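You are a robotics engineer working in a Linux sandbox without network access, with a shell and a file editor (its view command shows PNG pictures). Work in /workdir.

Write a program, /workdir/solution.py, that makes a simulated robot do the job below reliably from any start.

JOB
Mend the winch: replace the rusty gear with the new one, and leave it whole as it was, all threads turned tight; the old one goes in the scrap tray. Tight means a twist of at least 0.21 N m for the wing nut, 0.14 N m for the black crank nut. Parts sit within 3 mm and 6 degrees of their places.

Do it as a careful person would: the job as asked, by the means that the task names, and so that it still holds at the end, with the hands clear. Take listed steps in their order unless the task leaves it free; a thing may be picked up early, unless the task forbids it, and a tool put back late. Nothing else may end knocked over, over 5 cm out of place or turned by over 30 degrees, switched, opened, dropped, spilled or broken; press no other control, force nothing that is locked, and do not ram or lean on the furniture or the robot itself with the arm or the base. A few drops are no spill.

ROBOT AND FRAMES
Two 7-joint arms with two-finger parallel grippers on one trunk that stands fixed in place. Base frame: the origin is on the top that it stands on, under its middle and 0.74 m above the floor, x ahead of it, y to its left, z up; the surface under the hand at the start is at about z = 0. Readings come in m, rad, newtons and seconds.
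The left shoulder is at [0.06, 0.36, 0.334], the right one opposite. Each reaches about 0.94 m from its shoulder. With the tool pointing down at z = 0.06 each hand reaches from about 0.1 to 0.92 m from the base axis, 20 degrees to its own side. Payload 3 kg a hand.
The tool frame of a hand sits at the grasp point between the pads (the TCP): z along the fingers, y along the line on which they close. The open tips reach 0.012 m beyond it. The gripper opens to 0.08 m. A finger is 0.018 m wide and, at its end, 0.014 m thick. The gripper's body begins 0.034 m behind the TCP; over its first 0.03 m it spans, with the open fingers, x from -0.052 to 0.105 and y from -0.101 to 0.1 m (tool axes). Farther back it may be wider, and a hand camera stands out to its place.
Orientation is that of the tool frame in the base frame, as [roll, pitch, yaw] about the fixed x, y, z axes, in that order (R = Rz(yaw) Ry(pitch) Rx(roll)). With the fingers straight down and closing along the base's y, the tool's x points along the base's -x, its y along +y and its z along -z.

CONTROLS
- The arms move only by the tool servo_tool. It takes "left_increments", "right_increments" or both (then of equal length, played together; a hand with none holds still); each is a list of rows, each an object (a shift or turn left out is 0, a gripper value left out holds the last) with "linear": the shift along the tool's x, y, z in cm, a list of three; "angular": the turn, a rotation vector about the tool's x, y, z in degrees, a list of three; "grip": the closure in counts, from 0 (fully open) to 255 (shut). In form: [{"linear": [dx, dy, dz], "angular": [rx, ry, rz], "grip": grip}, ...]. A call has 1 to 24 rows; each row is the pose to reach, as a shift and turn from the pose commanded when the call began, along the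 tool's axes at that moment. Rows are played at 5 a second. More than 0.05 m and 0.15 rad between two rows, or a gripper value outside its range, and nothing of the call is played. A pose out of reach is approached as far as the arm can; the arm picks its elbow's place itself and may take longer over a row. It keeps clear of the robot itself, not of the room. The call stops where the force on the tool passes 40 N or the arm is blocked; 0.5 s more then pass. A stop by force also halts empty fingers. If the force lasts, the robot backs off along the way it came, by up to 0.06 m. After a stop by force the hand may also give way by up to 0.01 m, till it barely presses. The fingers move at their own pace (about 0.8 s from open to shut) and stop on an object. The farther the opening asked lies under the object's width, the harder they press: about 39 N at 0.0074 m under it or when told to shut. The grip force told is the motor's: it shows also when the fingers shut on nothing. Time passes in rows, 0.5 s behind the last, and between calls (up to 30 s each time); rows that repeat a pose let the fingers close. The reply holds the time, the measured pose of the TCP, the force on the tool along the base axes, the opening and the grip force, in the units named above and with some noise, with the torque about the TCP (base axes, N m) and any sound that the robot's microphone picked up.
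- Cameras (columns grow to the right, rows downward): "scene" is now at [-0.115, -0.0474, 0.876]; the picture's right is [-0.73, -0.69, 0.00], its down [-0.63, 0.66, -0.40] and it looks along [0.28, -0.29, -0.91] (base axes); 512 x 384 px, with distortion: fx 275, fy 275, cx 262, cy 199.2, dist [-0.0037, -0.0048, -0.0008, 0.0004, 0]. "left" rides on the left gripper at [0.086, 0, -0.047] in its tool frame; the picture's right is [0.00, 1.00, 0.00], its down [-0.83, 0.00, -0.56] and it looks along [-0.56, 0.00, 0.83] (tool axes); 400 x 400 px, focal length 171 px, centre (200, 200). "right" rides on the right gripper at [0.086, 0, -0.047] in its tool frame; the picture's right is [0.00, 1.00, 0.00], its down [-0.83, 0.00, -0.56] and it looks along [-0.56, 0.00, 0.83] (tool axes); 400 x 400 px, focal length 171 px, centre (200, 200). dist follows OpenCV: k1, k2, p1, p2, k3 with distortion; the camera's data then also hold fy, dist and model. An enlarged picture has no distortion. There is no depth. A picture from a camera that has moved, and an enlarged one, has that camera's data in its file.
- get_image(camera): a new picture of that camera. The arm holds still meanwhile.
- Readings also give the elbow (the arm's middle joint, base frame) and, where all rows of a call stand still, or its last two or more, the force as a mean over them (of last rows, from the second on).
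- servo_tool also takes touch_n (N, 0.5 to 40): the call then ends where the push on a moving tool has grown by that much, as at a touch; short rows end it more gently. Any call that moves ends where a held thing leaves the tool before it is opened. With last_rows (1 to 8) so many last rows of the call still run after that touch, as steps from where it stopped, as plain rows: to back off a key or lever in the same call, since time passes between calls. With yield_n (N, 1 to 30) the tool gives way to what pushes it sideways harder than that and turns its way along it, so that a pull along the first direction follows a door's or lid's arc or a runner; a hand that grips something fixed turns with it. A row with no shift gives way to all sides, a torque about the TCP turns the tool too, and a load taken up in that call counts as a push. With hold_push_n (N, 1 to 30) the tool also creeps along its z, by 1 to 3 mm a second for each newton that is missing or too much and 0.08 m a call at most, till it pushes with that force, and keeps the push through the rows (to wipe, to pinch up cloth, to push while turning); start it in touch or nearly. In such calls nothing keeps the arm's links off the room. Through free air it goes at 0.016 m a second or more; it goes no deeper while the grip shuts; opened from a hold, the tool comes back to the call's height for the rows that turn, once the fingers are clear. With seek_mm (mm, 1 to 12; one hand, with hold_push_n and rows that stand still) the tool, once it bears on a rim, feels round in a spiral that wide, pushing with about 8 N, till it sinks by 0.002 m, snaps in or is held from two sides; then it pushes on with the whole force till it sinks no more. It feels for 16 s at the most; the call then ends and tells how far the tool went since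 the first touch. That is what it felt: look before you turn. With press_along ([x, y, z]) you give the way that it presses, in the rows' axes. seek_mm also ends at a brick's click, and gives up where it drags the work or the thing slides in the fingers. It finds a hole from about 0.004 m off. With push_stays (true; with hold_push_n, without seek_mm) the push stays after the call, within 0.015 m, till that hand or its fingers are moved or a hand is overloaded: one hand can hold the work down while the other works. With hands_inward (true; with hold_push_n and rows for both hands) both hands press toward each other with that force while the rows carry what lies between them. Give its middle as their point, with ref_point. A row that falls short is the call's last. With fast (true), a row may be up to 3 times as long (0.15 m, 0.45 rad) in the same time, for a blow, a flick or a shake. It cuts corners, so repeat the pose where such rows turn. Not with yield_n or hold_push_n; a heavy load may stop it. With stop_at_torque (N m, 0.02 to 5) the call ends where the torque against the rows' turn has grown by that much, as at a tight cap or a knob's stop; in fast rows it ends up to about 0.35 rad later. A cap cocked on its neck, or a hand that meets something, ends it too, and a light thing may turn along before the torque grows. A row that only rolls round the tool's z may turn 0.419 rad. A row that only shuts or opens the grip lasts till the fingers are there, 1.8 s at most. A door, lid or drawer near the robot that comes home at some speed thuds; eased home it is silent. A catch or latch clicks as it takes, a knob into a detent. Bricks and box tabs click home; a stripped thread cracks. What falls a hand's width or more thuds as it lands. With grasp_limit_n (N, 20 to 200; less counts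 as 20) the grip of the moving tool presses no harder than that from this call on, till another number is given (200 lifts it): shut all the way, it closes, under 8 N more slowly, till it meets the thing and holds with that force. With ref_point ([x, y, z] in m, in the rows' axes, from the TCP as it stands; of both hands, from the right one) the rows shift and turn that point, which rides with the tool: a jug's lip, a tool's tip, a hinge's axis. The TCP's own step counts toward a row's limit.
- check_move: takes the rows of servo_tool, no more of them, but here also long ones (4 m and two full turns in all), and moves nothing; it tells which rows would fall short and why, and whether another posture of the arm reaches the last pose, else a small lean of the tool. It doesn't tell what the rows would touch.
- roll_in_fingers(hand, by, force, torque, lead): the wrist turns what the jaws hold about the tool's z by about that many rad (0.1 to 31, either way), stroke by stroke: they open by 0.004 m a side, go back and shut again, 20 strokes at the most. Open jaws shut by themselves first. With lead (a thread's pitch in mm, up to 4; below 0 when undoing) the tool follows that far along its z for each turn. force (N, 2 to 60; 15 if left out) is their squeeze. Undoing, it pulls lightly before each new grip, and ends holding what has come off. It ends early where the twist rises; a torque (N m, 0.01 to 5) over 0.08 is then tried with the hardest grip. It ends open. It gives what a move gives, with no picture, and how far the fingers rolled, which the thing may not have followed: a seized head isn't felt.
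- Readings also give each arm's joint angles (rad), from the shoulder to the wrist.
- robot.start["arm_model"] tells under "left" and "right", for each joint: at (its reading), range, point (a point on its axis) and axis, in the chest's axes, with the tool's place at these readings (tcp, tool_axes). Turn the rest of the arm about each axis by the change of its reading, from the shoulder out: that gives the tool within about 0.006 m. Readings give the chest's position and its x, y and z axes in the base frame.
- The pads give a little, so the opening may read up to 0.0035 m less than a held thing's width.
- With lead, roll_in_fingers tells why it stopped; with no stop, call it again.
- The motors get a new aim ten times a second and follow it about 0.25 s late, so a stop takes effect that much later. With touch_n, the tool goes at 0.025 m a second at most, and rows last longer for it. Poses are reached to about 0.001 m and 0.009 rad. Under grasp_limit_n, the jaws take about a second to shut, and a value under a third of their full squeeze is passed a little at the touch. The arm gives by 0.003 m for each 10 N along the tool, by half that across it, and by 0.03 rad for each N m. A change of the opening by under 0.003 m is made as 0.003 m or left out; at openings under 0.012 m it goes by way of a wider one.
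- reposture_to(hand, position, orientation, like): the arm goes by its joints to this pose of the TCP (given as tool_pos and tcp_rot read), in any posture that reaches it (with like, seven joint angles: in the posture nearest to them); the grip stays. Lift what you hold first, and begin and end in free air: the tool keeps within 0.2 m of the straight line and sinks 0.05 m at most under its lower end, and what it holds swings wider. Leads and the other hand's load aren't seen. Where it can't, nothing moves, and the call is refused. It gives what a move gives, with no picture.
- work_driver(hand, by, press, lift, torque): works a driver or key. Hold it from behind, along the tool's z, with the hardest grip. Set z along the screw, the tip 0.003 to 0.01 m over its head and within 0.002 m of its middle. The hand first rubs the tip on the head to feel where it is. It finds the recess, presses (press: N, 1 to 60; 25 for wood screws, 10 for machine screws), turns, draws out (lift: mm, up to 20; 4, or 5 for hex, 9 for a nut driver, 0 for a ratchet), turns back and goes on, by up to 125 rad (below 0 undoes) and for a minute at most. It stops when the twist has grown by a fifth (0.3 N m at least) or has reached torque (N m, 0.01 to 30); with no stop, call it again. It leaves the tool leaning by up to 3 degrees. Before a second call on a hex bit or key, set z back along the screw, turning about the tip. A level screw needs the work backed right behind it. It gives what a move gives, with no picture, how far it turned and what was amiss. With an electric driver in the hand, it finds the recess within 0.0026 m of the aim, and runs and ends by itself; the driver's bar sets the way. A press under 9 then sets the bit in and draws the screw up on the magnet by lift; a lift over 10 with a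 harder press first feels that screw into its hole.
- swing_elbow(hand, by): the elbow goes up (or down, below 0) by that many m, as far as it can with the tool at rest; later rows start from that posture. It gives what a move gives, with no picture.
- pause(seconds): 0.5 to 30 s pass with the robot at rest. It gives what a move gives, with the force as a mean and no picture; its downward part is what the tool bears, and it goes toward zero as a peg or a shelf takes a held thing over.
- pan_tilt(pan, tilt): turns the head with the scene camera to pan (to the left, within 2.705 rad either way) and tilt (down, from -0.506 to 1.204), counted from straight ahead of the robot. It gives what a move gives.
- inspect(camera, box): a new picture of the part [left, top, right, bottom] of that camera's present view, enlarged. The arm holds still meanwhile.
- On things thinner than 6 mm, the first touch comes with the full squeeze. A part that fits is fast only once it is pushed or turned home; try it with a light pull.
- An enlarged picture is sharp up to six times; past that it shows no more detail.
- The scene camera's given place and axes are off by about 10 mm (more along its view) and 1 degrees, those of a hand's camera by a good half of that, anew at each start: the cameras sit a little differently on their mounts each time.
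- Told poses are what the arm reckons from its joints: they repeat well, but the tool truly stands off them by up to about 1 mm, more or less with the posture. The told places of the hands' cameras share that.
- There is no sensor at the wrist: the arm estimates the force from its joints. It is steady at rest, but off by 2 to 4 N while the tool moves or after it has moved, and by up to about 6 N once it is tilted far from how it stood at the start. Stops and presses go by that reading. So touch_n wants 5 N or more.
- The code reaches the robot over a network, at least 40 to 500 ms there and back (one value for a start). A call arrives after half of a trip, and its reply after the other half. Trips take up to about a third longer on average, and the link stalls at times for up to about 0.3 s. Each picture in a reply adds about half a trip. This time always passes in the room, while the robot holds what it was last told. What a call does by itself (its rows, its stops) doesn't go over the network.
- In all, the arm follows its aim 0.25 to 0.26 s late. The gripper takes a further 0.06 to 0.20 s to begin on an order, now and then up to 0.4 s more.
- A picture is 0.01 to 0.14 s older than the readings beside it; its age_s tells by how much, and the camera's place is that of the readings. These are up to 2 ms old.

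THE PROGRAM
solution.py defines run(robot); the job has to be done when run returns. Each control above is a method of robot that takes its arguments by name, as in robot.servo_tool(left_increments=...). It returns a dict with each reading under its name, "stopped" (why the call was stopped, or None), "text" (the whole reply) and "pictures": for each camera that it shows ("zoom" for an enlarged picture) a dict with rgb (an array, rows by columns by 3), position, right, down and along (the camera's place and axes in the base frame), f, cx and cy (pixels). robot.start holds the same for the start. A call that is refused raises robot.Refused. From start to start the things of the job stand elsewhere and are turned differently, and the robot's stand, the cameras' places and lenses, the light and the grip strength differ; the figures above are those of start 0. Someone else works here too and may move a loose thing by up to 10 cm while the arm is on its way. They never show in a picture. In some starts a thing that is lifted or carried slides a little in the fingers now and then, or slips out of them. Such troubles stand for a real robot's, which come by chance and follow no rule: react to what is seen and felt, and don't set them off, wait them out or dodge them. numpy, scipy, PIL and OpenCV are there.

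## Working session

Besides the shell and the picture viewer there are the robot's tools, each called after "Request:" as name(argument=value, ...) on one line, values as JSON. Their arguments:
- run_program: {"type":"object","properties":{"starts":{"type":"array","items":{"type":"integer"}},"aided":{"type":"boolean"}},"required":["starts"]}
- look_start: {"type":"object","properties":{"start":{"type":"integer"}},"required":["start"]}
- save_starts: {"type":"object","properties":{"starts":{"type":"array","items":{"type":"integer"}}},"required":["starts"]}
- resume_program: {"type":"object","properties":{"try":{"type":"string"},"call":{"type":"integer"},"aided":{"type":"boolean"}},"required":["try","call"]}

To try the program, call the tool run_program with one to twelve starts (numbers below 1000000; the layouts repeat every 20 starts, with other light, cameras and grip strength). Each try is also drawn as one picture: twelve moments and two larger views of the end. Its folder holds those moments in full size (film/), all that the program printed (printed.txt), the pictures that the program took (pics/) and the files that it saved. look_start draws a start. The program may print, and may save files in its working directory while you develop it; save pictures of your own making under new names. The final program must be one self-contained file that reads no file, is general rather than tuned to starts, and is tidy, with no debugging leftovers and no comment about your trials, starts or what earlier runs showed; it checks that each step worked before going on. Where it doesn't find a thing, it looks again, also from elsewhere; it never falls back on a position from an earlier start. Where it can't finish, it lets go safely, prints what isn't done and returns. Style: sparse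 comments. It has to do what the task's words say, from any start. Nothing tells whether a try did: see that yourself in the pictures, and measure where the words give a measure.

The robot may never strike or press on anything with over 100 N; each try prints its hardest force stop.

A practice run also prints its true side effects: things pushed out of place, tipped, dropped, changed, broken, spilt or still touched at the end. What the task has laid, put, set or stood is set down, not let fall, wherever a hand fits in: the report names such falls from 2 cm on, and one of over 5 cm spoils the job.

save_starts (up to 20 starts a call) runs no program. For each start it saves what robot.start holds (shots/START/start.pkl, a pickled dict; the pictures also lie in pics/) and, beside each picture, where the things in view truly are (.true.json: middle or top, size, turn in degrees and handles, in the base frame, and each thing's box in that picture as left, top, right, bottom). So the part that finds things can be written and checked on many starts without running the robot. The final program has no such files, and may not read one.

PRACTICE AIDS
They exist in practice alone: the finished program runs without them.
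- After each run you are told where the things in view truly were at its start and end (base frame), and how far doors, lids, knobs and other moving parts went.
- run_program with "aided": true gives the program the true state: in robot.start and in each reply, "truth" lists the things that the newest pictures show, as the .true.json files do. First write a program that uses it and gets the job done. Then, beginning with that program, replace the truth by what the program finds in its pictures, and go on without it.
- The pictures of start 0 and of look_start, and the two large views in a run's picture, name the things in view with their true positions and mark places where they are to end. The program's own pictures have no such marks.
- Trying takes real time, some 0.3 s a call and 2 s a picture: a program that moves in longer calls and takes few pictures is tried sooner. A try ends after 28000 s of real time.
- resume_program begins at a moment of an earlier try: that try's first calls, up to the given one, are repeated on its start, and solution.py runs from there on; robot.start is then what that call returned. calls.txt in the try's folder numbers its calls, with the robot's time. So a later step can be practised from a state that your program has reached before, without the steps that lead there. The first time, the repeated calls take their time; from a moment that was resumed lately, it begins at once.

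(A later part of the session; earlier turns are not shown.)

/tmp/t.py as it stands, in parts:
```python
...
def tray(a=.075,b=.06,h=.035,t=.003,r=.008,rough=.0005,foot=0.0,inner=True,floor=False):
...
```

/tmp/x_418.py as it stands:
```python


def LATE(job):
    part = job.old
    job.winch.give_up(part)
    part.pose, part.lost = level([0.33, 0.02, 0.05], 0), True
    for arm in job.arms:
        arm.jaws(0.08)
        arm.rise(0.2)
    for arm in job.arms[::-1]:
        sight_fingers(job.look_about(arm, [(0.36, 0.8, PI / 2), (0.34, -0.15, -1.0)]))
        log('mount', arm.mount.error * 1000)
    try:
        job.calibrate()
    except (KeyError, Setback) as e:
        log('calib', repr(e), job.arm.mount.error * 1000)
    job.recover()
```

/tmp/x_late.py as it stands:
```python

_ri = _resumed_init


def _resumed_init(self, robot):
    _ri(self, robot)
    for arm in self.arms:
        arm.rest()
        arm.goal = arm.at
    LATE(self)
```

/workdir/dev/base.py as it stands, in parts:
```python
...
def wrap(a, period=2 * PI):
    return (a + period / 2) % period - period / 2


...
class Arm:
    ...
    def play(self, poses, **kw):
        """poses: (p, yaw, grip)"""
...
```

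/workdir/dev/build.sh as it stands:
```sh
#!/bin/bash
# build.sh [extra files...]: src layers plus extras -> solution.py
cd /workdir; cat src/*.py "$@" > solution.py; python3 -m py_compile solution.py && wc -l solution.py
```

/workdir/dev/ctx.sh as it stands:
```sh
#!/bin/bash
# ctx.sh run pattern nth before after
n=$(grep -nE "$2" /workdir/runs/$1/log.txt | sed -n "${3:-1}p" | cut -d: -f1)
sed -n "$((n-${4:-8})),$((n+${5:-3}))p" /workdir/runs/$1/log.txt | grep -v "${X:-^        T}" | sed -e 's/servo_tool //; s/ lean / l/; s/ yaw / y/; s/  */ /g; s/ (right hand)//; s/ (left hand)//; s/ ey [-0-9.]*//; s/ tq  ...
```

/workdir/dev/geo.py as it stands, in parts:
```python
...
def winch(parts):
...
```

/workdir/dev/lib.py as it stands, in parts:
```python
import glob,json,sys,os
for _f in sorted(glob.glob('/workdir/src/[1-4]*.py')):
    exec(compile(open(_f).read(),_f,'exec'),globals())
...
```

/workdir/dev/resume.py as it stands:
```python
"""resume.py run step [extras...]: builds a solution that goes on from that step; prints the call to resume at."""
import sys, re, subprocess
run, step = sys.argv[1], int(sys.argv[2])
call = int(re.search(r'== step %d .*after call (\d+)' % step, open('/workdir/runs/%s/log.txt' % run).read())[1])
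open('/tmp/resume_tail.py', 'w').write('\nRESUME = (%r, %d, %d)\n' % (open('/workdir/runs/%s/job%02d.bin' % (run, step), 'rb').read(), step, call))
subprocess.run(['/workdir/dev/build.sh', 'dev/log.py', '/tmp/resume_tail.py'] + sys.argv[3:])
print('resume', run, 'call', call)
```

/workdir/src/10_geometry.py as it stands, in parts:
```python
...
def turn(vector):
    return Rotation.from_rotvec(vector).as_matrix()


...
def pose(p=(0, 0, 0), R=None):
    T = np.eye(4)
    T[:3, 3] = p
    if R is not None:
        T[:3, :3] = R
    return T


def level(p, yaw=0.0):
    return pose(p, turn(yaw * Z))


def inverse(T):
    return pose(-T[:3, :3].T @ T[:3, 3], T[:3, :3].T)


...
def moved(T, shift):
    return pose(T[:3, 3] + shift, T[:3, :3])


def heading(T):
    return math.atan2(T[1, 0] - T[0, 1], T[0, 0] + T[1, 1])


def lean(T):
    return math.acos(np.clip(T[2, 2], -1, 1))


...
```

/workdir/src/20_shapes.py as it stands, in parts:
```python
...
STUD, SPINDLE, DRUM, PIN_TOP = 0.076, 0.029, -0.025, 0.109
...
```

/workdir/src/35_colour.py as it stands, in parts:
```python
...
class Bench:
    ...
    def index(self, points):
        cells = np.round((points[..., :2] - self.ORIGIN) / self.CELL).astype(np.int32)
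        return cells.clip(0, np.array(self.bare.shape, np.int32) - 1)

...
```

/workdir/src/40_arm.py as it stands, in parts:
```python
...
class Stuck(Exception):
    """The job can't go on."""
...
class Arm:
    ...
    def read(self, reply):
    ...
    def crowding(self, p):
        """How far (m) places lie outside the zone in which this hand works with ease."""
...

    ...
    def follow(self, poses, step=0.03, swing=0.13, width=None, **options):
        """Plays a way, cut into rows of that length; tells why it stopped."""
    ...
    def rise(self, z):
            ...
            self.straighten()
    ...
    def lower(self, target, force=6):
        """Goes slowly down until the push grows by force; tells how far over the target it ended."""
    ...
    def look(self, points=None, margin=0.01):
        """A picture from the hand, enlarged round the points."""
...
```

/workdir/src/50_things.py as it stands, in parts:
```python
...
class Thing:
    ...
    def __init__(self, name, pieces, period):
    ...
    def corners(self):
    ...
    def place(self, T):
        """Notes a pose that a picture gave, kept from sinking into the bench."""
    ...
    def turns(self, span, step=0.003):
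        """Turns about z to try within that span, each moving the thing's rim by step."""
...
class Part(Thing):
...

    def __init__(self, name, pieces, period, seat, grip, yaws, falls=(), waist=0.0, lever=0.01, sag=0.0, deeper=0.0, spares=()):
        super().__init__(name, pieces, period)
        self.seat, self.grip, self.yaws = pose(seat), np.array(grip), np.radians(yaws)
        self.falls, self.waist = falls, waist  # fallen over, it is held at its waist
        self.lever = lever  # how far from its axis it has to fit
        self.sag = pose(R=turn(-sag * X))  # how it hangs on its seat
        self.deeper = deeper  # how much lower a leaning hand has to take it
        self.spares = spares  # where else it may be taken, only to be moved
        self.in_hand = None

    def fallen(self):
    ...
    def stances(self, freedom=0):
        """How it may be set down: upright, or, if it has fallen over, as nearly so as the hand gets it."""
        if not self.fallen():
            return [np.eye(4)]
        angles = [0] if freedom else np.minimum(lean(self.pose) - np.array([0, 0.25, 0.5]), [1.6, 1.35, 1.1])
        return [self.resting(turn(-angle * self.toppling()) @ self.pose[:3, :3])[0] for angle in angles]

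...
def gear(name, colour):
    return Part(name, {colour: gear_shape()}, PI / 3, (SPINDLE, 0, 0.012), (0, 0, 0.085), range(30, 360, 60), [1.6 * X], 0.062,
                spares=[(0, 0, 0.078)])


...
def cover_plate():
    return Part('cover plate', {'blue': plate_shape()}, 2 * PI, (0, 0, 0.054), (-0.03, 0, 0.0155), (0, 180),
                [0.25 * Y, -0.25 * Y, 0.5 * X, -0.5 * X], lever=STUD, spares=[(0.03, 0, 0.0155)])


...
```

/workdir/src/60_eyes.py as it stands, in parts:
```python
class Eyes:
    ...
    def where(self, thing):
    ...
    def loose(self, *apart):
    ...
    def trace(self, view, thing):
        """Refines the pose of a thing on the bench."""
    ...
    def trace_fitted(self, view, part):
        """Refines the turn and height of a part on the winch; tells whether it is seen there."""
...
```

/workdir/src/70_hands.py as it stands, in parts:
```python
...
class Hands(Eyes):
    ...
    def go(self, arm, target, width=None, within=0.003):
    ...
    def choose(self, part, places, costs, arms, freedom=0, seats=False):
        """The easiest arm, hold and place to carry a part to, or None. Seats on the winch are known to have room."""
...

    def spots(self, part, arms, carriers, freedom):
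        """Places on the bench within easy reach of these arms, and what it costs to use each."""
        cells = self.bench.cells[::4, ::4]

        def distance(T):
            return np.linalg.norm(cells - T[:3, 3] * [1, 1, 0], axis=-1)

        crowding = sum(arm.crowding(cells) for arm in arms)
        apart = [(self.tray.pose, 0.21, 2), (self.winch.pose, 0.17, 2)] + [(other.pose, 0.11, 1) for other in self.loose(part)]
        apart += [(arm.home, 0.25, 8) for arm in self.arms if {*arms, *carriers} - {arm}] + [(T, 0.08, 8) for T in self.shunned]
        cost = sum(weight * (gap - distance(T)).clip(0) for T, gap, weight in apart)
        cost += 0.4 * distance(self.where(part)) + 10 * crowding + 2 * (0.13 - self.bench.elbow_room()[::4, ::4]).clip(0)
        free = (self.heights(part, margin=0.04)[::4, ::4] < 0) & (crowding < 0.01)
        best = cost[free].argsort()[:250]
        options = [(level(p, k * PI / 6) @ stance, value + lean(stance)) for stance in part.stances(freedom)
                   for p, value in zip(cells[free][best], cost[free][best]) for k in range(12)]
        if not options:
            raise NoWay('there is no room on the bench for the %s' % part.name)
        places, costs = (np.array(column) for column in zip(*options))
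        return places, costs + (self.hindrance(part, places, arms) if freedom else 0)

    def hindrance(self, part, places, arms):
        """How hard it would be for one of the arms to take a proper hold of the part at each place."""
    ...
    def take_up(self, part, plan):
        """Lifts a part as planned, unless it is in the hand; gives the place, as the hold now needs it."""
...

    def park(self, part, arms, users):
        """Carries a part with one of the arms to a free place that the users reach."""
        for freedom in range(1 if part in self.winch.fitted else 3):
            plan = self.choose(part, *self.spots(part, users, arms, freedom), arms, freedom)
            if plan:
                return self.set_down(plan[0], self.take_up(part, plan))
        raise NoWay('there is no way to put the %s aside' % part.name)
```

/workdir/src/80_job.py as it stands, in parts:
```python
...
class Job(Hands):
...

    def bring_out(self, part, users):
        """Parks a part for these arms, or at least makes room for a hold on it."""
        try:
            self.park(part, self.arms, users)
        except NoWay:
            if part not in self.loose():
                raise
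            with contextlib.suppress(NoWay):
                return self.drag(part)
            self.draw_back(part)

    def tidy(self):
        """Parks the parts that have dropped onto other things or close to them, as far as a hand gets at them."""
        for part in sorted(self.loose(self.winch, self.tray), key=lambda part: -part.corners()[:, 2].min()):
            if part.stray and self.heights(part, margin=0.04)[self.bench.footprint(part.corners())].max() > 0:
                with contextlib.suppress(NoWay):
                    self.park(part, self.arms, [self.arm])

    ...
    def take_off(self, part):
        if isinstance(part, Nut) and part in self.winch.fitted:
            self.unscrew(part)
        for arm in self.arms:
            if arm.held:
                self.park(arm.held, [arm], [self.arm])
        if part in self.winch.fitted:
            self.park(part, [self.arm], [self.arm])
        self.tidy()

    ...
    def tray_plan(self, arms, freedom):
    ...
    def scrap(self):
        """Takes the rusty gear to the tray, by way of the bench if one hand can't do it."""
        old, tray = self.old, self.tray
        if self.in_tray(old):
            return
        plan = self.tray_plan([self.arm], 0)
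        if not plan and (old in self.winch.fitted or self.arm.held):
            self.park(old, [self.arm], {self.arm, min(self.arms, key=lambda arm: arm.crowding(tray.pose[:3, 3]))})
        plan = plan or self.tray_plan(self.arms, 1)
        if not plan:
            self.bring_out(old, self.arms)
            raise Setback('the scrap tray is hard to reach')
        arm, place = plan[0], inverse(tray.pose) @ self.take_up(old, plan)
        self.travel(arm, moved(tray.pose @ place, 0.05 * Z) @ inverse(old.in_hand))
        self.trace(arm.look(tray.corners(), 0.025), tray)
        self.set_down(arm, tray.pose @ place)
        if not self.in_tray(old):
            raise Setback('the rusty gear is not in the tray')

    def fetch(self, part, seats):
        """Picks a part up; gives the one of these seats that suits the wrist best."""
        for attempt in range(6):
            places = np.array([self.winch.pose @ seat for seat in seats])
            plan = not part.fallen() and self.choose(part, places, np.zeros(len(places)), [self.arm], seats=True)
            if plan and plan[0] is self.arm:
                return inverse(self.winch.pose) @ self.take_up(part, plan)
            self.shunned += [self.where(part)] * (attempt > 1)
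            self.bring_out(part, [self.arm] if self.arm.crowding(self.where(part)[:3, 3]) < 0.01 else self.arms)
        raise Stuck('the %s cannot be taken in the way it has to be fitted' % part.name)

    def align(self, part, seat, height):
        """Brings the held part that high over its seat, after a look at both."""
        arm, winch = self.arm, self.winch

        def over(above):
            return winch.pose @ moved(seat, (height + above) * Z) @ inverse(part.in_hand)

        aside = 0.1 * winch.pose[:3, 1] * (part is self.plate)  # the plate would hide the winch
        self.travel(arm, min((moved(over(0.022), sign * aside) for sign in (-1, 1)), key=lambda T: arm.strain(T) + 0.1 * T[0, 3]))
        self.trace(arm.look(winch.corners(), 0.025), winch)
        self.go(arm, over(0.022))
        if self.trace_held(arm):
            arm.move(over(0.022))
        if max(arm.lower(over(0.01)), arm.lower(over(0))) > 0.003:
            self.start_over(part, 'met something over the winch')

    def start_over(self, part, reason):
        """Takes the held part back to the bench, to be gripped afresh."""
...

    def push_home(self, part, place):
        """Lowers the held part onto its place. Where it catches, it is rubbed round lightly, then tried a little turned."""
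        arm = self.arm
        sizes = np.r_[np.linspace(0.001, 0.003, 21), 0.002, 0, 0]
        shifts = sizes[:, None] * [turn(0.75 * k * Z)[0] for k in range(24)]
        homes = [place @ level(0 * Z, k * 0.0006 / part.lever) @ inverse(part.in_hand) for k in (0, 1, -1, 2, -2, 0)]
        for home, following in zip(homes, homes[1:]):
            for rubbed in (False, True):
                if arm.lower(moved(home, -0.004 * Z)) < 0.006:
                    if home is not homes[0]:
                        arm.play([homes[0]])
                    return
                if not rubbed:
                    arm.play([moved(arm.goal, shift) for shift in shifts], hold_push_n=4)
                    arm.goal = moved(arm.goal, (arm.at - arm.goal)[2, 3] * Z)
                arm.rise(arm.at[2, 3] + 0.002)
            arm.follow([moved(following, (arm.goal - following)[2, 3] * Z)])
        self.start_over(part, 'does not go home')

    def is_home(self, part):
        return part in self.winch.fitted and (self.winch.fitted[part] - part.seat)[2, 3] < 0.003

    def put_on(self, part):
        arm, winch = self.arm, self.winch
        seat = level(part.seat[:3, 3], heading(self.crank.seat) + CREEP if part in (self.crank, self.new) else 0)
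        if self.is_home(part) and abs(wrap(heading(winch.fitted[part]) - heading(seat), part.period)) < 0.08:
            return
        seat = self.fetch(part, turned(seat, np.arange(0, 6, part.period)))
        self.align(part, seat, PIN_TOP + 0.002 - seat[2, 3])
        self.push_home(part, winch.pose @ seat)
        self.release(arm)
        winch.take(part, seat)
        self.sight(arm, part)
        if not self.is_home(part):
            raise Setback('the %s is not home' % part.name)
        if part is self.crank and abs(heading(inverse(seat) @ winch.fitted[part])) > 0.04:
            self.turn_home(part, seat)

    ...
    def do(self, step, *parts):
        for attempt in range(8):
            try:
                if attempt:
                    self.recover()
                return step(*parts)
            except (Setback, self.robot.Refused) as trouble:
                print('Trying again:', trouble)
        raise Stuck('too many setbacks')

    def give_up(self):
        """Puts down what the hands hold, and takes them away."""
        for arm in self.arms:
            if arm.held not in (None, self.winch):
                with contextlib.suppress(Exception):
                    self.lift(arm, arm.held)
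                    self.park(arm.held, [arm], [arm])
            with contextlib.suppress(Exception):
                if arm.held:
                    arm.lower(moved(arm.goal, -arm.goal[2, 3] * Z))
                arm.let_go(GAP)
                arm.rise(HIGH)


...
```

```bash
cd /workdir && cat /tmp/ed.py | head -20; cat > /tmp/e9.py <<'E'
def sub(f, a, b, n=1):
    p = '/workdir/src/' + f
    s = open(p).read()
    assert s.count(a) == n, (f, a, s.count(a))
    open(p, 'w').write(s.replace(a, b))

def between(f, a, b, new):
    p = '/workdir/src/' + f
    s = open(p).read()
    i = s.index(a); j = s.index(b, i)
    open(p, 'w').write(s[:i] + new + s[j:])

T, H, J = '50_things.py', '70_hands.py', '80_job.py'
sub(T, "    def __init__(self, name, pieces, period, seat, grip, yaws, falls=(), waist=0.0, lever=0.01, sag=0.0, deeper=0.0, spares=()):\n",
    "    def __init__(self, name, pieces, period, seat, grip, yaws, falls=(), waist=0.0,\n"
    "                 steady=0.5, tries=0.06 * np.arange(-9, 10), sag=0.0, deeper=0.0, spares=()):\n")
sub(T, "        self.lever = lever  # how far from its axis it has to fit\n",
    "        self.steady = steady  # the lean from which it rights itself\n"
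    "        self.tries = tries  # the turns at which it may drop onto its seat\n")
sub(T, "np.minimum(lean(self.pose) - np.array([0, 0.25, 0.5]), [1.6, 1.35, 1.1])", "min(lean(self.pose), 1.6) - np.linspace(0, self.steady, 3)")
sub(T, "                spares=[(0, 0, 0.078)])", "                steady=0.22, spares=[(0, 0, 0.078)])")
sub(T, "lever=STUD, spares", "tries=0.008 * np.arange(-2, 3), spares")

sub(H, '''    def spots(self, part, arms, carriers, freedom):
        """Places on the bench within easy reach of these arms, and what it costs to use each."""''',
'''    def spots(self, part, user, carriers, freedom):
        """Places on the bench within easy reach of the user, some for each of the carriers, and what it costs to use them."""''')
sub(H, "crowding = sum(arm.crowding(cells) for arm in arms)", "crowding = user.crowding(cells)")
sub(H, "{*arms, *carriers}", "{user, *carriers}")
sub(H, "        best = cost[free].argsort()[:250]\n", "        best = np.unique([(cost + 10 * arm.crowding(cells))[free].argsort()[:250] for arm in carriers])\n")
sub(H, "(self.hindrance(part, places, arms) if freedom else 0)", "(self.hindrance(part, places, [user]) if freedom else 0)")
sub(H, '''    def park(self, part, arms, users):
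        """Carries a part with one of the arms to a free place that the users reach."""''',
'''    def park(self, part, arms, user):
        """Carries a part with one of the arms to a free place for the arm that needs it next."""''')
sub(H, "self.spots(part, users, arms, freedom)", "self.spots(part, user, arms, freedom)")

sub(J, '''    def bring_out(self, part, users):
        """Parks a part for these arms, or at least makes room for a hold on it."""
        try:
            self.park(part, self.arms, users)
''', '''    def bring_out(self, part, user):
        """Parks a part for that arm, or at least makes room for a hold on it."""
        try:
            self.park(part, [self.arm] if part in self.winch.fitted else self.arms, user)
''')
sub(J, '''    def tidy(self):
''', '''    def arrange(self, part, user, planner):
        """The planner's plan for a part; while it has none, the part is moved to where it suits that arm better."""
        for attempt in range(7):
            plan = planner()
            if plan:
                return plan
            self.shunned += [self.where(part)] * (attempt > 1)
            self.bring_out(part, user)
        raise Stuck('the %s cannot be taken in the way that is needed' % part.name)

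    def tidy(self):
''')
sub(J, "self.park(part, self.arms, [self.arm])", "self.park(part, self.arms, self.arm)")
sub(J, "self.park(arm.held, [arm], [self.arm])", "self.park(arm.held, [arm], self.arm)")
sub(J, "self.park(part, [self.arm], [self.arm])", "self.park(part, [self.arm], self.arm)", 2)
sub(J, "self.park(arm.held, [arm], [arm])", "self.park(arm.held, [arm], arm)")
between(J, "        plan = self.tray_plan([self.arm], 0)\n", "        arm, place = plan[0], inverse(tray.pose)",
'''        plan = self.arrange(old, min(self.arms, key=lambda arm: arm.crowding(tray.pose[:3, 3])),
                            lambda: self.tray_plan([self.arm], 0) or old in self.loose() and self.tray_plan(self.arms, 1))
''')
between(J, "    def fetch(self, part, seats):", "    def align(self",
'''    def seat_plan(self, part, seats):
        places = np.array([self.winch.pose @ seat for seat in seats])
        plan = not part.fallen() and self.choose(part, places, np.zeros(len(places)), [self.arm], seats=True)
        return plan if plan and plan[0] is self.arm else None

    def fetch(self, part, seats):
        """Picks a part up; gives the one of these seats that suits the wrist best."""
        plan = self.arrange(part, self.arm, lambda: self.seat_plan(part, seats))
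        return inverse(self.winch.pose) @ self.take_up(part, plan)

''')
sub(J, '''        self.trace(arm.look(winch.corners(), 0.025), winch)
        self.go(arm, over(0.022))
''', '''        view = arm.look(winch.corners(), 0.025)
        self.trace(view, winch)
        if part is self.crank:
            self.trace_fitted(view, self.new)
        self.go(arm, over(0.022))
''')
between(J, "    def push_home(self, part, place):", "    def is_home(self",
'''    def push_home(self, part, place, likely):
        """Lowers the held part onto its place at the likely turn. Where it catches, it is rubbed round lightly, then turned on."""
        arm = self.arm
        sizes = np.r_[np.linspace(0.001, 0.003, 21), 0.002, 0, 0]
        shifts = sizes[:, None] * [turn(0.75 * k * Z)[0] for k in range(24)]
        for angle in sorted(part.tries, key=lambda angle: abs(angle - likely)):
            home = place @ level(0 * Z, angle) @ inverse(part.in_hand)
            arm.follow([moved(home, (arm.goal - home)[2, 3] * Z)])
            for rubbed in (False, True):
                if arm.lower(moved(home, -0.004 * Z)) < 0.009:
                    if angle:
                        arm.follow([moved(place @ inverse(part.in_hand), (arm.at - home)[2, 3] * Z)], swing=0.03)
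                    return
                if not rubbed:
                    arm.play([moved(arm.goal, shift) for shift in shifts], hold_push_n=4)
                    arm.goal = moved(arm.goal, (arm.at - arm.goal)[2, 3] * Z)
                arm.rise(arm.at[2, 3] + 0.002)
        self.start_over(part, 'does not go home')

''')
sub(J, "        self.push_home(part, winch.pose @ seat)\n",
"        hexagon_off = wrap(heading(winch.fitted[self.new]) - heading(seat), self.new.period) if part is self.crank else 0\n"
"        self.push_home(part, winch.pose @ seat, hexagon_off)\n")
sub(J, "for attempt in range(8):", "for attempt in range(12):")
E
python3 /tmp/e9.py && dev/build.sh && awk 'length>130{print FILENAME": "FNR}' src/*.py; grep -n 'lever\|users' src/*.py; python3 -m pyflakes solution.py 2>&1 | head; grep -n -B1 -A14 'def frame_shape\|def plate_shape' src/20_shapes.py | cut -c1-140; grep -n PIN_TOP src/*.py | head -3
```

```text
def sub(p, old, new, count=1):
    s=open(p).read()
    assert s.count(old)>=1, (p, old)
    open(p,'w').write(s.replace(old,new,count))
def between(p, a, b, new):
    s=open(p).read(); i=s.index(a); j=s.index(b,i)
    open(p,'w').write(s[:i]+new+s[j:])
2074 solution.py
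src/80_job.py: 280
python3.13: No module named pyflakes
12-
13:def frame_shape():
14-    s = Shape(0.003).box(-0.0952, 0.0952, -0.0501, 0.0501, 0.0068, 0.0092).rounded()
15-    s.box(-0.094, 0.094, -0.049, 0.049, 0, 0.007, '')
16-    s.spacing = 0.002
17-    for x in (-STUD, STUD):
18-        s.cylinder(x, 0, 0.007, 0.009, 0.054, 'top sides').cylinder(x, 0, 0.0029, 0.054, 0.066, 'sides')
19-    s.cylinder(DRUM, 0, 0.041, 0.012, 0.024, '').cylinder(DRUM, 0, 0.034, 0.024, 0.0521, 'top')
20-    s.cylinder(SPINDLE, 0, 0.009, 0.009, 0.012, 'top').cylinder(SPINDLE, 0, 0.0044, 0.012, 0.1, 'sides')
21-    return s.cylinder(SPINDLE, 0, 0.004, 0.1, 0.109, 'sides')
22-
23-
24:def plate_shape():
25-    s = Shape().box(-0.092, 0.092, -0.023, 0.023, 0, 0.004)
26-    s.box(-0.0498, 0.0498, 0.0234, 0.0258, 0, 0.0116).box(-0.0498, 0.0498, -0.0258, -0.0234, 0, 0.0116)
27-    for x, radius in ((-STUD, 0.0033), (STUD, 0.0033), (DRUM, 0.0049), (SPINDLE, 0.0117)):
28-        s.ring(x, 0, radius, 0.004).ring(x, 0, radius, 0, -Z)
29-    return s
30-
31-
32-def gear_shape():
33-    s = Shape(0.0015).cylinder(0, 0, 0.0135, 0, 0.012, '').cylinder(0, 0, 0.011, 0.012, 0.0715)
34-    s.prism(hexagon(0.0085), 0.0715, 0.087, 'top sides')
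35-    return s.ring(0, 0, 0.005, 0.087).ring(0, 0, 0.005, 0, -Z)
36-
37-
38-def knob_shape():
src/20_shapes.py:4:STUD, SPINDLE, DRUM, PIN_TOP = 0.076, 0.029, -0.025, 0.109
src/80_job.py:307:        self.align(part, seat, PIN_TOP + 0.002 - seat[2, 3])
```

```bash
cd /workdir && python3 - <<'E'
p='src/80_job.py'; s=open(p).read()
s=s.replace('"""Lowers the held part onto its place at the likely turn. Where it catches, it is rubbed round lightly, then turned on."""','"""Lowers the held part onto its place. Where it catches, it is rubbed round lightly, then tried at less likely turns."""')
open(p,'w').write(s)
E
awk 'length>130{print FILENAME": "FNR}' src/*.py
cat > /tmp/x_hex.py <<'F'

_put_on = Job.put_on


def put_on(self, part):
    global CREEP
    CREEP = 0.04 + 0.29 * (part is self.new)
    return _put_on(self, part)


Job.put_on = put_on
F
python3 dev/resume.py 093_start357 10 /tmp/x_hex.py
```

```text
2301 solution.py
resume 093_start357 call 322
```

Request:
resume_program(try="093_start357", call=322, aided=true)

```text
start 357: the program ran to its end; ended at 1504 s after 498 calls; force stops 0; side effects: none; picture: runs/099_start357/film.png
truly, at the start (base frame, m): winch frame middle [0.297, 0.178, 0.055], turned -73.0 degrees; new gear middle [0.429, -0.031, 0.044], turned 134.0 degrees; winch cover plate middle [0.297, 0.178, 0.06], turned -73.0 degrees; winch crank middle [0.339, 0.161, 0.106], turned -73.0 degrees; wing nut middle [0.319, 0.106, 0.067], turned -73.0 degrees; black crank nut middle [0.305, 0.151, 0.108], turned -73.0 degrees; winch scrap top [0.194, -0.086, 0.004], turned -137.0 degrees; leaflet middle [0.585, 0.08, 0.133], turned -86.0 degrees; oil can middle [0.63, 0.48, 0.093], turned -75.0 degrees
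truly, at the end (base frame, m): winch frame middle [0.302, 0.175, 0.055], turned -73.0 degrees; new gear middle [0.31, 0.148, 0.056], turned 169.0 degrees; winch cover plate middle [0.302, 0.176, 0.06], turned -73.0 degrees; winch crank middle [0.343, 0.158, 0.106], turned -72.0 degrees; wing nut middle [0.28, 0.248, 0.067], turned -37.0 degrees; wing nut middle [0.324, 0.103, 0.067], turned -36.0 degrees; black crank nut middle [0.31, 0.148, 0.108], turned 106.0 degrees; rusty gear middle [0.184, -0.076, 0.048], turned -46.0 degrees; wire brush middle [0.62, -0.42, 0.02], turned -98.0 degrees
Trying again: the wing nut did not catch the thread
The wing nut is tight: 0.53 N m.
The wing nut is tight: 0.65 N m.
The black nut is tight: 0.52 N m.
The winch is mended.
steps 17
```

```bash
cd /workdir && for s in 10 14; do awk "/== step $s/{f=1} /== step $((s+1))/{f=0} f" runs/099_start357/log.txt | awk '/> align/{f=1} f' | grep -v 'T wing\|T black\|T rusty\|T scrap\|T winch f\|T winch co' | sed -e 's/servo_tool //; s/ q3.*ey [-0-9.]*//; s/ lean / l/g; s/ yaw / y/g; s/  */ /g; s/STOP row.*/STOP/' | cut -c1-140; echo; done; W=170 X=NOTHING dev/ctx.sh 099_start357 'did not catch' 1 48 0 | head -34
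```

```text
 > align new gear 0.0990
 #331 right=12 t675 [318.1 118.1 220.0] y97.1 l0.2 f[-0. -0. -2.] tq 0.06 w 16.8
 #333 inspect camer=right box=[107, 73, 277, 243]
 T new gear [0.318, 0.117, 0.178] y-173.0 t1 z0.134
 match n564 [310.0 145.6 -0.0] y-72.3 l0.0 q 0.77 (0.2s)
 #334 right=1 t678 [318.4 117.9 219.8] y97.0 l0.2 f[ 0. -1. -2.] tq 0.06 w 16.8
 > trace_held right
 #336 inspect camer=right box=[111, 160, 289, 338]
 nominal q 0.66 [318.2 117.7 134.0] y67.0 l0.1
 match n228 [318.2 117.5 134.3] y67.0 l0.3 q 0.72 (0.1s)
 match n228 [318.2 117.5 134.3] y67.0 l0.3 q 0.72 (0.3s)
 match n228 [318.2 117.5 134.3] y67.0 l0.3 q 0.72 (0.1s)
 hold [0.0 0.0 85.9] y30.0 l0.1 slid False change [0. 0. 0.] [0. 0. 0.] world [318.1 117.8 133.8] y67.0 l0.2
 #337 right=4 touch=6 t681 [318.5 117.9 206.5] y97.0 l0.2 f[-3. -0. -1.] tq 0.10 w 16.8
 #338 right=3 touch=6 t682 [319.3 118.4 197.4] y97.0 l0.2 f[ 0. 1. -2.] tq -0.12 w 16.8
 > push_home new gear 
 #339 right=1 t683 [318.3 118.0 196.8] y97.0 l0.2 f[ 0. -1. -3.] tq 0.03 w 16.8
 #340 right=24 touch=6 t688 [318.9 118.0 115.3] y97.0 l0.2 f[-0. -0. -1.] tq -0.01 w 16.8
 #341 right=6 touch=6 t691 [318.8 118.3 97.6] y97.0 l0.2 f[-1. -0. -1.] tq -0.03 w 16.8 STOP
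 T new gear [0.319, 0.118, 0.056] y-173.0 t0 z0.012
 #342 right=1 t692 [318.8 118.3 97.6] y97.0 l0.2 f[-1. -0. -0.] tq -0.03 w 30.8
 #343 right=1 t692 [318.0 117.6 127.6] y97.0 l0.2 f[-0. -1. -0.] tq 0.01 w 30.8
 #345 inspect camer=right box=[69, 69, 306, 306]
 match n792 [309.9 145.7 -0.0] y-72.3 l0.0 q 0.77 (0.2s)
 > trace_fitted new gear
 match n228 [318.6 118.0 12.0] y67.6 l0.3 q 0.76 (0.0s)
 match n228 [318.6 118.0 12.0] y67.6 l0.3 q 0.76 (0.1s)

 > align crank 0.0275
 #658 right=20 t1228 [319.8 118.3 151.1] y109.8 l0.1 f[-1. -1. -2.] tq -0.04 w 32.2
 #660 inspect camer=right box=[92, 78, 313, 299]
 T winch crank [0.352, 0.13, 0.157] y-70.0 t0 z0.133
 match n2462 [310.2 145.4 -0.0] y-73.1 l0.0 q 0.66 (0.5s)
 > trace_fitted new gear
 match n228 [318.5 117.6 12.1] y66.4 l0.4 q 0.78 (0.0s)
 match n228 [318.5 117.6 12.1] y66.4 l0.4 q 0.78 (0.1s)
 #661 right=1 t1231 [319.2 117.6 151.4] y109.8 l0.2 f[-1. -0. -3.] tq 0.00 w 32.2
 > trace_held right
 #663 inspect camer=right box=[0, 131, 269, 400]
 nominal q 0.90 [319.0 118.2 132.8] y-70.0 l0.3
 hold [0.5 -0.0 18.7] y180.0 l0.1 slid False change [-0. 0. 0.] [0. 0. 0.] world [319.0 118.1 132.7] y-70.2 l0.1
 #664 right=4 touch=6 t1234 [319.4 117.8 140.1] y109.7 l0.2 f[-0. 0. 1.] tq 0.00 w 32.2
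 #665 right=4 touch=6 t1235 [318.4 117.0 129.8] y109.8 l0.2 f[0. 1. 0.] tq -0.08 w 32.2
 > push_home crank 0.2894
 #666 right=3 t1236 [319.1 116.8 129.9] y126.9 l0.1 f[-1. 0. -1.] tq 0.11 w 32.2
 #667 right=10 touch=6 t1238 [319.2 117.2 117.1] y126.8 l0.1 f[-0. -0. -3.] tq 0.07 w 32.2 STOP
 T new gear [0.318, 0.118, 0.056] y-173.0 t0 z0.012
 T winch crank [0.347, 0.138, 0.122] y-53.0 t1 z0.098
 #668 right=24 hold_=4 t1244 [319.3 117.2 101.7] y126.8 l0.0 f[-2. 0. 5.] tq 0.01 w 32.2
 #669 right=1 t1244 [319.3 117.1 101.7] y126.8 l0.0 f[-2. 1. 1.] tq -0.04 w 32.2
 #670 right=1 touch=6 t1246 [319.3 117.3 101.7] y126.8 l0.0 f[-1. -0. -0.] tq -0.07 w 32.2 STOP
 T new gear [0.319, 0.118, 0.056] y-173.0 t0 z0.012
 T winch crank [0.347, 0.139, 0.107] y-53.0 t0 z0.083
 #671 right=10 t1248 [318.9 117.2 101.7] y109.8 l0.1 f[-1. 0. 0.] tq -0.04 w 32.2
 #672 right=1 t1249 [318.9 117.2 101.6] y109.9 l0.1 f[-1. 1. 0.] tq -0.07 w 46.2
 #673 right=1 t1250 [318.6 116.5 131.4] y109.9 l0.1 f[-1. 1. -1.] tq 0.04 w 46.2
 #675 inspect camer=right box=[0, 61, 288, 349]
 T new gear [0.319, 0.118, 0.056] y175.0 t0 z0.012
 T winch crank [0.351, 0.133, 0.106] y-65.0 t3 z0.079
 match n2902 [310.1 145.4 0.0] y-73.1 l0.0 q 0.61 (0.7s)
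 > trace_fitted crank
 match n440 [318.5 117.5 83.7] y-65.1 l2.9 q 0.88 (0.1s)
 match n440 [318.5 117.5 83.7] y-65.1 l2.9 q 0.88 (0.6s)
 > grasp right crank 
 #676 right=1 t1254 [318.7 116.6 134.9] y109.8 l0.1 f[-3. 0. -0.] tq -0.02 w 46.2
 #677 right=1 t1255 [318.7 117.1 134.6] y114.8 l0.1 f[ 1. 1. -1.] tq -0.11 w 46.2
 #679 inspect camer=right box=[0, 53, 291, 344]
 match n2902 [310.5 145.6 0.0] y-73.3 l0.0 q 0.69 (0.6s)
 > trace_fitted crank
 match n440 [318.8 117.8 83.7] y-65.2 l3.0 q 0.84 (0.1s)
 match n440 [318.8 117.8 83.7] y-65.2 l3.0 q 0.84 (0.6s)
 #680 right=1 t1258 [318.9 117.4 134.9] y114.7 l0.1 f[ 1. 1. -1.] tq -0.12 w 46.2
 #681 right=10 touch=8 t1261 [318.7 118.0 102.4] y114.7 l0.1 f[-0. 1. -1.] tq -0.04 w 46.2
 #682 right=1 t1262 [318.5 117.9 102.0] y114.7 l0.1 f[-1. 0. -0.] tq 0.00 w 32.4
 #683 right=4 t1264 [318.9 117.5 101.6] y109.8 l0.1 f[ 0. -0. 0.] tq -0.03 w 32.4
 #684 right=1 t1264 [319.1 117.5 102.5] y109.8 l0.1 f[ 0. 1. -0.] tq 0.07 w 46.4
 #685 right=1 t1265 [318.5 117.3 131.9] y109.8 l0.2 f[ 0. 0. -1.] tq -0.15 w 46.4
 #687 inspect camer=right box=[0, 60, 288, 348]
 T new gear [0.319, 0.118, 0.056] y170.0 t1 z0.012
 T winch crank [0.352, 0.13, 0.105] y-70.0 t4 z0.078
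 match n2902 [310.4 145.4 0.0] y-73.4 l0.0 q 0.71 (0.6s)
 > trace_fitted crank
 match n440 [318.6 117.6 83.6] y-70.2 l3.1 q 0.83 (0.1s)
 match n440 [318.6 117.6 83.6] y-70.2 l3.1 q 0.83 (0.6s)

 > align wing nut 0.0100
 #388 right=1 t758 [370.5 280.2 45.0] y90.4 l0.1 f[-2. 0. -2.] w 2.2 q3 -0.19 q2 0.90
 #389 right=16 t762 [288.9 217.4 114.0] y-156.6 l0.3 f[-0. 1. -0.] w 2.2 q3 0.18 q2 0.52
 #391 inspect camer=right box=[143, 93, 399, 349]
 T wing nut [0.289, 0.217, 0.099] y23.0 t0 z0.09 & [0.17, 0.12, 0.01] y-30.0 t0 z0.0
 T rusty gear [0.184, -0.076, 0.048] y-46.0 t0 z0.004
 match n1866 [310.8 146.0 0.0] y-73.3 l0.0 q 0.67 (0.3s)
 #392 right=1 t764 [289.4 218.7 113.6] y-156.7 l0.2 f[-0. 0. 0.] w 2.2 q3 0.18 q2 0.53
 > trace_held right
 #394 inspect camer=right box=[138, 206, 260, 328]
 T wing nut [0.29, 0.219, 0.099] y23.0 t0 z0.09 & [0.17, 0.12, 0.01] y-30.0 t0 z0.0
 nominal q 0.73 [289.6 218.9 90.0] y-156.7 l0.3
 match n298 [286.7 217.6 86.4] y-156.7 l4.9 q 0.75 (0.1s)
 match n298 [287.0 217.8 86.9] y-156.6 l3.7 q 0.73 (0.2s)
 match n298 [286.7 217.6 86.4] y-156.7 l4.9 q 0.75 (0.1s)
 hold [0.1 -0.0 23.7] y-0.0 l0.0 slid False change [-0. 0. -0.] [0. 0. 0.] world [289.5 218.8 90.1] yaw -156.7 lean 0.2
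 #395 right=4 touch=6 t767 [289.8 218.4 101.7] y-156.7 l0.2 f[-2. -1. -0.] w 2.2 q3 0.18 q2 0.55
 #396 right=3 touch=6 t768 [288.5 218.9 91.6] y-156.7 l0.2 f[-1. -1. 0.] w 2.2 q3 0.18 q2 0.57
 #397 right=3 touch=5 t770 [288.5 219.0 90.5] y-156.7 l0.2 f[-0. -1. 0.] w 2.2 q3 0.18 q2 0.57 STOP row 2: touch; line
 T wing nut [0.289, 0.219, 0.076] y23.0 t0 z0.067 & [0.17, 0.12, 0.01] y-30.0 t0 z0.0
 #398 right=24 t775 [289.4 218.6 90.4] y23.3 l0.2 f[-2. -2. 2.] w 2.2 q3 -0.41 q2 0.62
 #399 right=2 t776 [289.6 218.8 93.8] y23.4 l0.1 f[ 0. 1. -1.] w 2.2 q3 -0.42 q2 0.61
 #400 right=2 t777 [289.5 218.8 95.7] y23.5 l0.1 f[-1. 0. -1.] w 2.2 q3 -0.42 q2 0.61
 > start_over wing nut 
 > lift right wing nut
 #401 right=4 touch=12 t778 [289.8 218.7 113.4] y23.5 l0.1 f[-0. -0. -0.] w 2.2 q3 -0.43 q2 0.57
 > park wing nut right
 > choose wing nut 
 plan ('right', '[0.1 -0.0 23.7] y-0.0 l0.0', '[370.0 280.0 0.0] yaw 90.0 lean 0.0')
 > set_down right 
 #402 swing_elbow hand=right by=0.2 t780 [289.5 218.6 113.9] y23.5 l0.1 f[-2. 1. -1.] w 2.2 q3 -0.23 q2 0.53
 T wing nut [0.289, 0.219, 0.1] y-157.0 t0 z0.09 & [0.17, 0.12, 0.01] y-30.0 t0 z0.0
 #403 right=14 t783 [370.9 280.9 51.6] y89.6 l0.1 f[-2. -1. -1.] w 2.2 q3 0.02 q2 0.88
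 > trace_held right
```

```bash
cd /workdir && cat /tmp/x_stop.py; python3 dev/resume.py 093_start358 9 /tmp/x_late.py /tmp/x_418.py
```

```text
_steps = Job.steps
Job.steps = lambda self: _steps(self)[:RESUME[1]]
2317 solution.py
resume 093_start358 call 337
```

Request:
resume_program(try="094_start418", call=359, aided=true)

```text
start 418: the program ran to its end; ended at 2247 s after 1063 calls; force stops 0; side effects: none; picture: runs/100_start418/film.png
truly, at the start (base frame, m): winch frame middle [0.121, -0.142, 0.055], turned -10.0 degrees; new gear middle [0.236, -0.359, 0.044], turned 143.0 degrees; winch cover plate middle [0.121, -0.142, 0.06], turned -10.0 degrees; winch crank middle [0.156, -0.113, 0.106], turned -10.0 degrees; wing nut middle [0.046, -0.128, 0.067], turned -10.0 degrees; black crank nut middle [0.15, -0.148, 0.108], turned -10.0 degrees; leaflet middle [0.413, -0.246, 0.133], turned -95.0 degrees; oil can middle [0.48, 0.13, 0.093], turned -75.0 degrees; wire brush middle [0.47, -0.77, 0.02], turned -98.0 degrees; scrap tray middle [0.181, -0.546, 0.018], turned -83.0 degrees
truly, at the end (base frame, m): winch frame middle [0.126, -0.142, 0.055], turned -8.0 degrees; new gear middle [0.155, -0.146, 0.056], turned 53.0 degrees; winch cover plate middle [0.126, -0.142, 0.06], turned -8.0 degrees; winch crank middle [0.16, -0.111, 0.106], turned -9.0 degrees; wing nut middle [0.051, -0.132, 0.067], turned 56.0 degrees; wing nut middle [0.201, -0.152, 0.067], turned 115.0 degrees; black crank nut middle [0.155, -0.145, 0.108], turned -17.0 degrees; rusty gear middle [0.197, -0.565, 0.048], turned 97.0 degrees; winch scrap top [0.181, -0.546, 0.004], turned -83.0 degrees; scrap tray middle [0.181, -0.546,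 0.018], turned -83.0 degrees; wire brush middle [0.47, -0.77, 0.02], turned -98.0 degrees; oil can middle [0.48, 0.13, 0.093], turned -75.0 degrees
Trying again: the rusty gear is not where it was
Trying again: the rusty gear slipped out of the fingers
Trying again: the rusty gear slipped out of the fingers
Trying again: the rusty gear slipped out of the fingers
Trying again: the new gear met something before it stood
The wing nut is tight: 0.69 N m.
The wing nut is tight: 0.49 N m.
Trying again: the crank is not where it was
The black nut is tight: 0.63 N m.
The winch is mended.
steps 17
```

```bash
cd /workdir && cat > dev/plans.sh <<'E'
#!/bin/bash
# plans.sh run step [name]: plans, checks and the truth of one part
awk "/== step $2 /{f=1} /== step $(($2+1)) /{f=0} f" /workdir/runs/$1/log.txt | grep -E "^!!|plan \(|> (park|drag|find|draw_back)|check_move|T ${3:-NOTHING}" | sed -e 's/[a-z]* hand would fall short://; s/ lean / l/g; s/ yaw / y/g; s/  */ /g' | cut -c1-${W:-150} | awk '{if ($2=="check_move") {n++; if (n<=1) print} else {if (n>1) print "   ... " n " checks"; n=0; print}}'
E
chmod +x dev/plans.sh; dev/plans.sh 100_start418 9 rusty; echo; W=200 X=NOTHING dev/ctx.sh 100_start418 'met something before' 1 16 1
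```

```text
 > park rusty gear right
 #390 check_move right=22 every row is in reach
 plan ('right', '[-0.7 3.4 60.5] y-34.6 l108.4', '[89.0 -673.9 15.4] y66.2 l93.6')
 T rusty gear [0.336, 0.005, 0.333] y18.0 t111 z0.3
 T rusty gear [0.428, 0.135, 0.334] y18.0 t112 z0.3
 T rusty gear [0.131, -0.69, 0.041] y-67.0 t94 z0.018
 T rusty gear [0.132, -0.69, 0.012] y-67.0 t94 z-0.01
 T rusty gear [0.132, -0.691, 0.012] y-67.0 t94 z-0.008
!! Trying again: the rusty gear is not where it was
 > find rusty gear
 #437 check_move right=22 row 22 (row 22: joint 4 at its end (1 is at the shoulder); short by 0.074 m and 0.0 rad; another posture of the arm reaches 
   ... 8 checks
 > park rusty gear right
 #445 check_move right=22 every row is in reach
 plan ('right', '[-0.9 3.7 63.0] y-75.9 l74.5', '[28.7 -672.6 15.2] y67.6 l93.4')
 T rusty gear [0.085, -0.694, 0.012] y-107.0 t94 z-0.008
!! Trying again: the rusty gear slipped out of the fingers
 > find rusty gear
 #477 check_move right=22 row 22 (row 22: joint 4 at its end (1 is at the shoulder); short by 0.073 m and 0.0 rad; another posture of the arm reaches 
   ... 6 checks
 > park rusty gear right
 plan ('right', '[1.0 3.7 63.0] y-104.7 l74.6', '[66.9 -698.6 15.3] y100.4 l93.5')
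 T rusty gear [0.112, -0.702, 0.04] y-110.0 t95 z0.018
 T rusty gear [0.112, -0.702, 0.013] y-109.0 t94 z-0.009
 T rusty gear [0.112, -0.702, 0.012] y-107.0 t94 z-0.008
 #504 check_move right=22 row 22 (row 22: joint 4 at its end (1 is at the shoulder); short by 0.073 m and 0.0 rad; another posture of the arm reaches 
   ... 4 checks
 > park rusty gear right
 plan ('right', '[1.0 3.7 63.0] y-105.0 l74.7', '[66.9 -698.7 15.5] y100.8 l93.6')
 T rusty gear [0.112, -0.702, 0.04] y-108.0 t94 z0.018
 T rusty gear [0.112, -0.702, 0.013] y-103.0 t94 z-0.01
 T rusty gear [0.112, -0.703, 0.012] y-107.0 t94 z-0.008
 #529 check_move right=22 row 22 (row 22: joint 4 at its end (1 is at the shoulder); short by 0.073 m and 0.0 rad; another posture of the arm reaches 
   ... 6 checks
 > park rusty gear right
 plan ('right', '[1.0 3.7 63.0] y-104.7 l74.3', '[86.8 -719.1 14.9] y101.2 l93.2')
 T rusty gear [0.132, -0.722, 0.09] y-107.0 t94 z0.068
 T rusty gear [0.132, -0.723, 0.013] y-103.0 t94 z-0.009
 T rusty gear [0.132, -0.724, 0.012] y-106.0 t94 z-0.008
 > park rusty gear right
 #557 check_move right=22 row 19, 20, 21, 22 (row 19: the arm would meet the other arm; short by 0.046 m and 0.0 rad; no clear posture reaches the las
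 plan ('right', '[1.0 3.8 63.1] y-104.5 l74.0', '[106.8 -719.3 14.6] y101.4 l92.9')
 T rusty gear [0.152, -0.721, 0.039] y-103.0 t94 z0.018
 T rusty gear [0.152, -0.721, 0.013] y-103.0 t94 z-0.009
 T rusty gear [0.152, -0.722, 0.012] y-106.0 t94 z-0.008
 #580 check_move right=22 row 22 (row 22: joint 4 at its end (1 is at the shoulder); short by 0.073 m and 0.0 rad; another posture of the arm reaches 
   ... 4 checks
 > park rusty gear right
 #584 check_move right=22 row 19, 20, 21, 22 (row 19: the arm would meet the other arm; short by 0.047 m and 0.017 rad; no clear posture reaches the l
 plan ('right', '[1.0 3.8 63.1] y-104.2 l73.9', '[207.7 -658.7 14.5] y-48.4 l92.8')
 T rusty gear [0.168, -0.679, 0.04] y106.0 t93 z0.019
 T rusty gear [0.169, -0.679, 0.012] y105.0 t94 z-0.009
 T rusty gear [0.169, -0.679, 0.012] y104.0 t94 z-0.008
 #606 check_move right=22 row 19, 20, 22 (row 19: joint 4, 7 at its end (1 is at the shoulder); short by 0.013 m and 0.07 rad; another posture of the 
   ... 8 checks
 > park rusty gear right
 #614 check_move right=22 every row is in reach
 plan ('right', '[1.1 4.2 61.8] y75.4 l63.6', '[270.0 -139.9 0.1] y41.9 l0.6')
 T rusty gear [0.173, -0.684, 0.012] y116.0 t94 z-0.009
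!! Trying again: the rusty gear slipped out of the fingers
 > find rusty gear
 T rusty gear [0.174, -0.685, 0.012] y116.0 t94 z-0.008
 #667 check_move right=22 row 19, 20, 22 (row 19: joint 4, 7 at its end (1 is at the shoulder); short by 0.014 m and 0.07 rad; another posture of the 
   ... 8 checks
 > park rusty gear right
 plan ('right', '[1.0 4.1 61.7] y76.0 l65.2', '[110.2 -660.0 0.5] y-79.0 l2.2')
 T rusty gear [0.108, -0.66, 0.071] y101.0 t2 z0.027
 T rusty gear [0.108, -0.66, 0.044] y102.0 t2 z0.0
 T rusty gear [0.11, -0.66, 0.044] y102.0 t0 z0.0
 #699 check_move right=22 row 18, 19, 20, 21, 22 (row 18: joint 4 at its end (1 is at the shoulder); short by 0.007 m and 0.017 rad; another posture o
   ... 10 checks
 plan ('right', '[1.1 0.6 87.3] y30.0 l18.9', '[198.3 -565.0 4.0] y-82.4 l0.0')
 T rusty gear [0.123, -0.655, 0.045] y105.0 t9 z-0.001
!! Trying again: the rusty gear slipped out of the fingers
 > find rusty gear
 T rusty gear [0.12, -0.661, 0.044] y104.0 t0 z0.0
 #731 check_move right=22 row 18, 19, 20, 21, 22 (row 18: joint 4 at its end (1 is at the shoulder); short by 0.008 m and 0.017 rad; another posture o
   ... 10 checks
 plan ('right', '[-0.0 -1.3 87.3] y-90.0 l18.9', '[198.3 -565.0 4.0] y37.6 l0.0')
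 T rusty gear [0.198, -0.564, 0.097] y98.0 t0 z0.054
 T rusty gear [0.198, -0.565, 0.075] y97.0 t0 z0.032
 T rusty gear [0.197, -0.565, 0.048] y97.0 t0 z0.004

 #898 swing_elbow hand=right by=0.2 t1360 [237.9 -359.7 105.6] y-21.8 l25.9 f[ 0. 0. -4.] w 18.7 q3 1.41 q2 -0.91
 #899 right=2 t1362 [238.0 -359.5 137.9] y-21.8 l25.8 f[-0. -1. -4.] w 18.7 q3 1.27 q2 -1.04
 #900 right=24 t1367 [284.0 -158.8 134.8] y122.7 l26.0 f[ 1. 1. -3.] w 17.0 q3 1.56 q2 -0.93
 #901 right=4 t1368 [288.5 -139.0 115.2] y135.0 l25.7 f[ 2. 0. -3.] w 17.0 q3 1.68 q2 -0.85
 #902 swing_elbow hand=right by=0.2 t1371 [287.9 -138.8 115.2] y135.0 l25.7 f[ 2. 0. -3.] w 17.0 q3 1.06 q2 -0.25
 T new gear [0.288, -0.139, 0.071] y-76.0 t2 z0.027
 > trace_held right
 #904 inspect camer=right box=[140, 196, 280, 336]
 nominal q 0.38 [289.3 -140.3 27.9] y179.9 l0.3
 match n228 [289.8 -140.6 28.3] y179.9 l0.1 q 0.46 (0.1s)
 match n228 [289.8 -140.6 28.3] y179.9 l0.1 q 0.46 (0.3s)
 match n228 [289.8 -140.6 28.3] y179.9 l0.1 q 0.46 (0.1s)
 hold [1.4 -1.4 87.4] y-45.0 l25.8 slid False change [ 0. -0. -0.] [0. 0. 0.] world [289.1 -140.2 27.9] yaw 180.0 lean 0.1
 #905 right=1 t1373 [287.9 -138.8 115.3] y135.0 l25.7 f[ 2. 0. -4.] w 17.0 q3 1.06 q2 -0.25
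 #906 right=11 touch=6 t1375 [288.5 -139.4 103.6] y135.0 l25.7 f[ 1. 1. -4.] w 17.0 q3 1.16 q2 -0.20 STOP row 6: touch; line
 T new gear [0.289, -0.14, 0.06] y-76.0 t2 z0.015
!! Trying again: the new gear met something before it stood
 > recover
```

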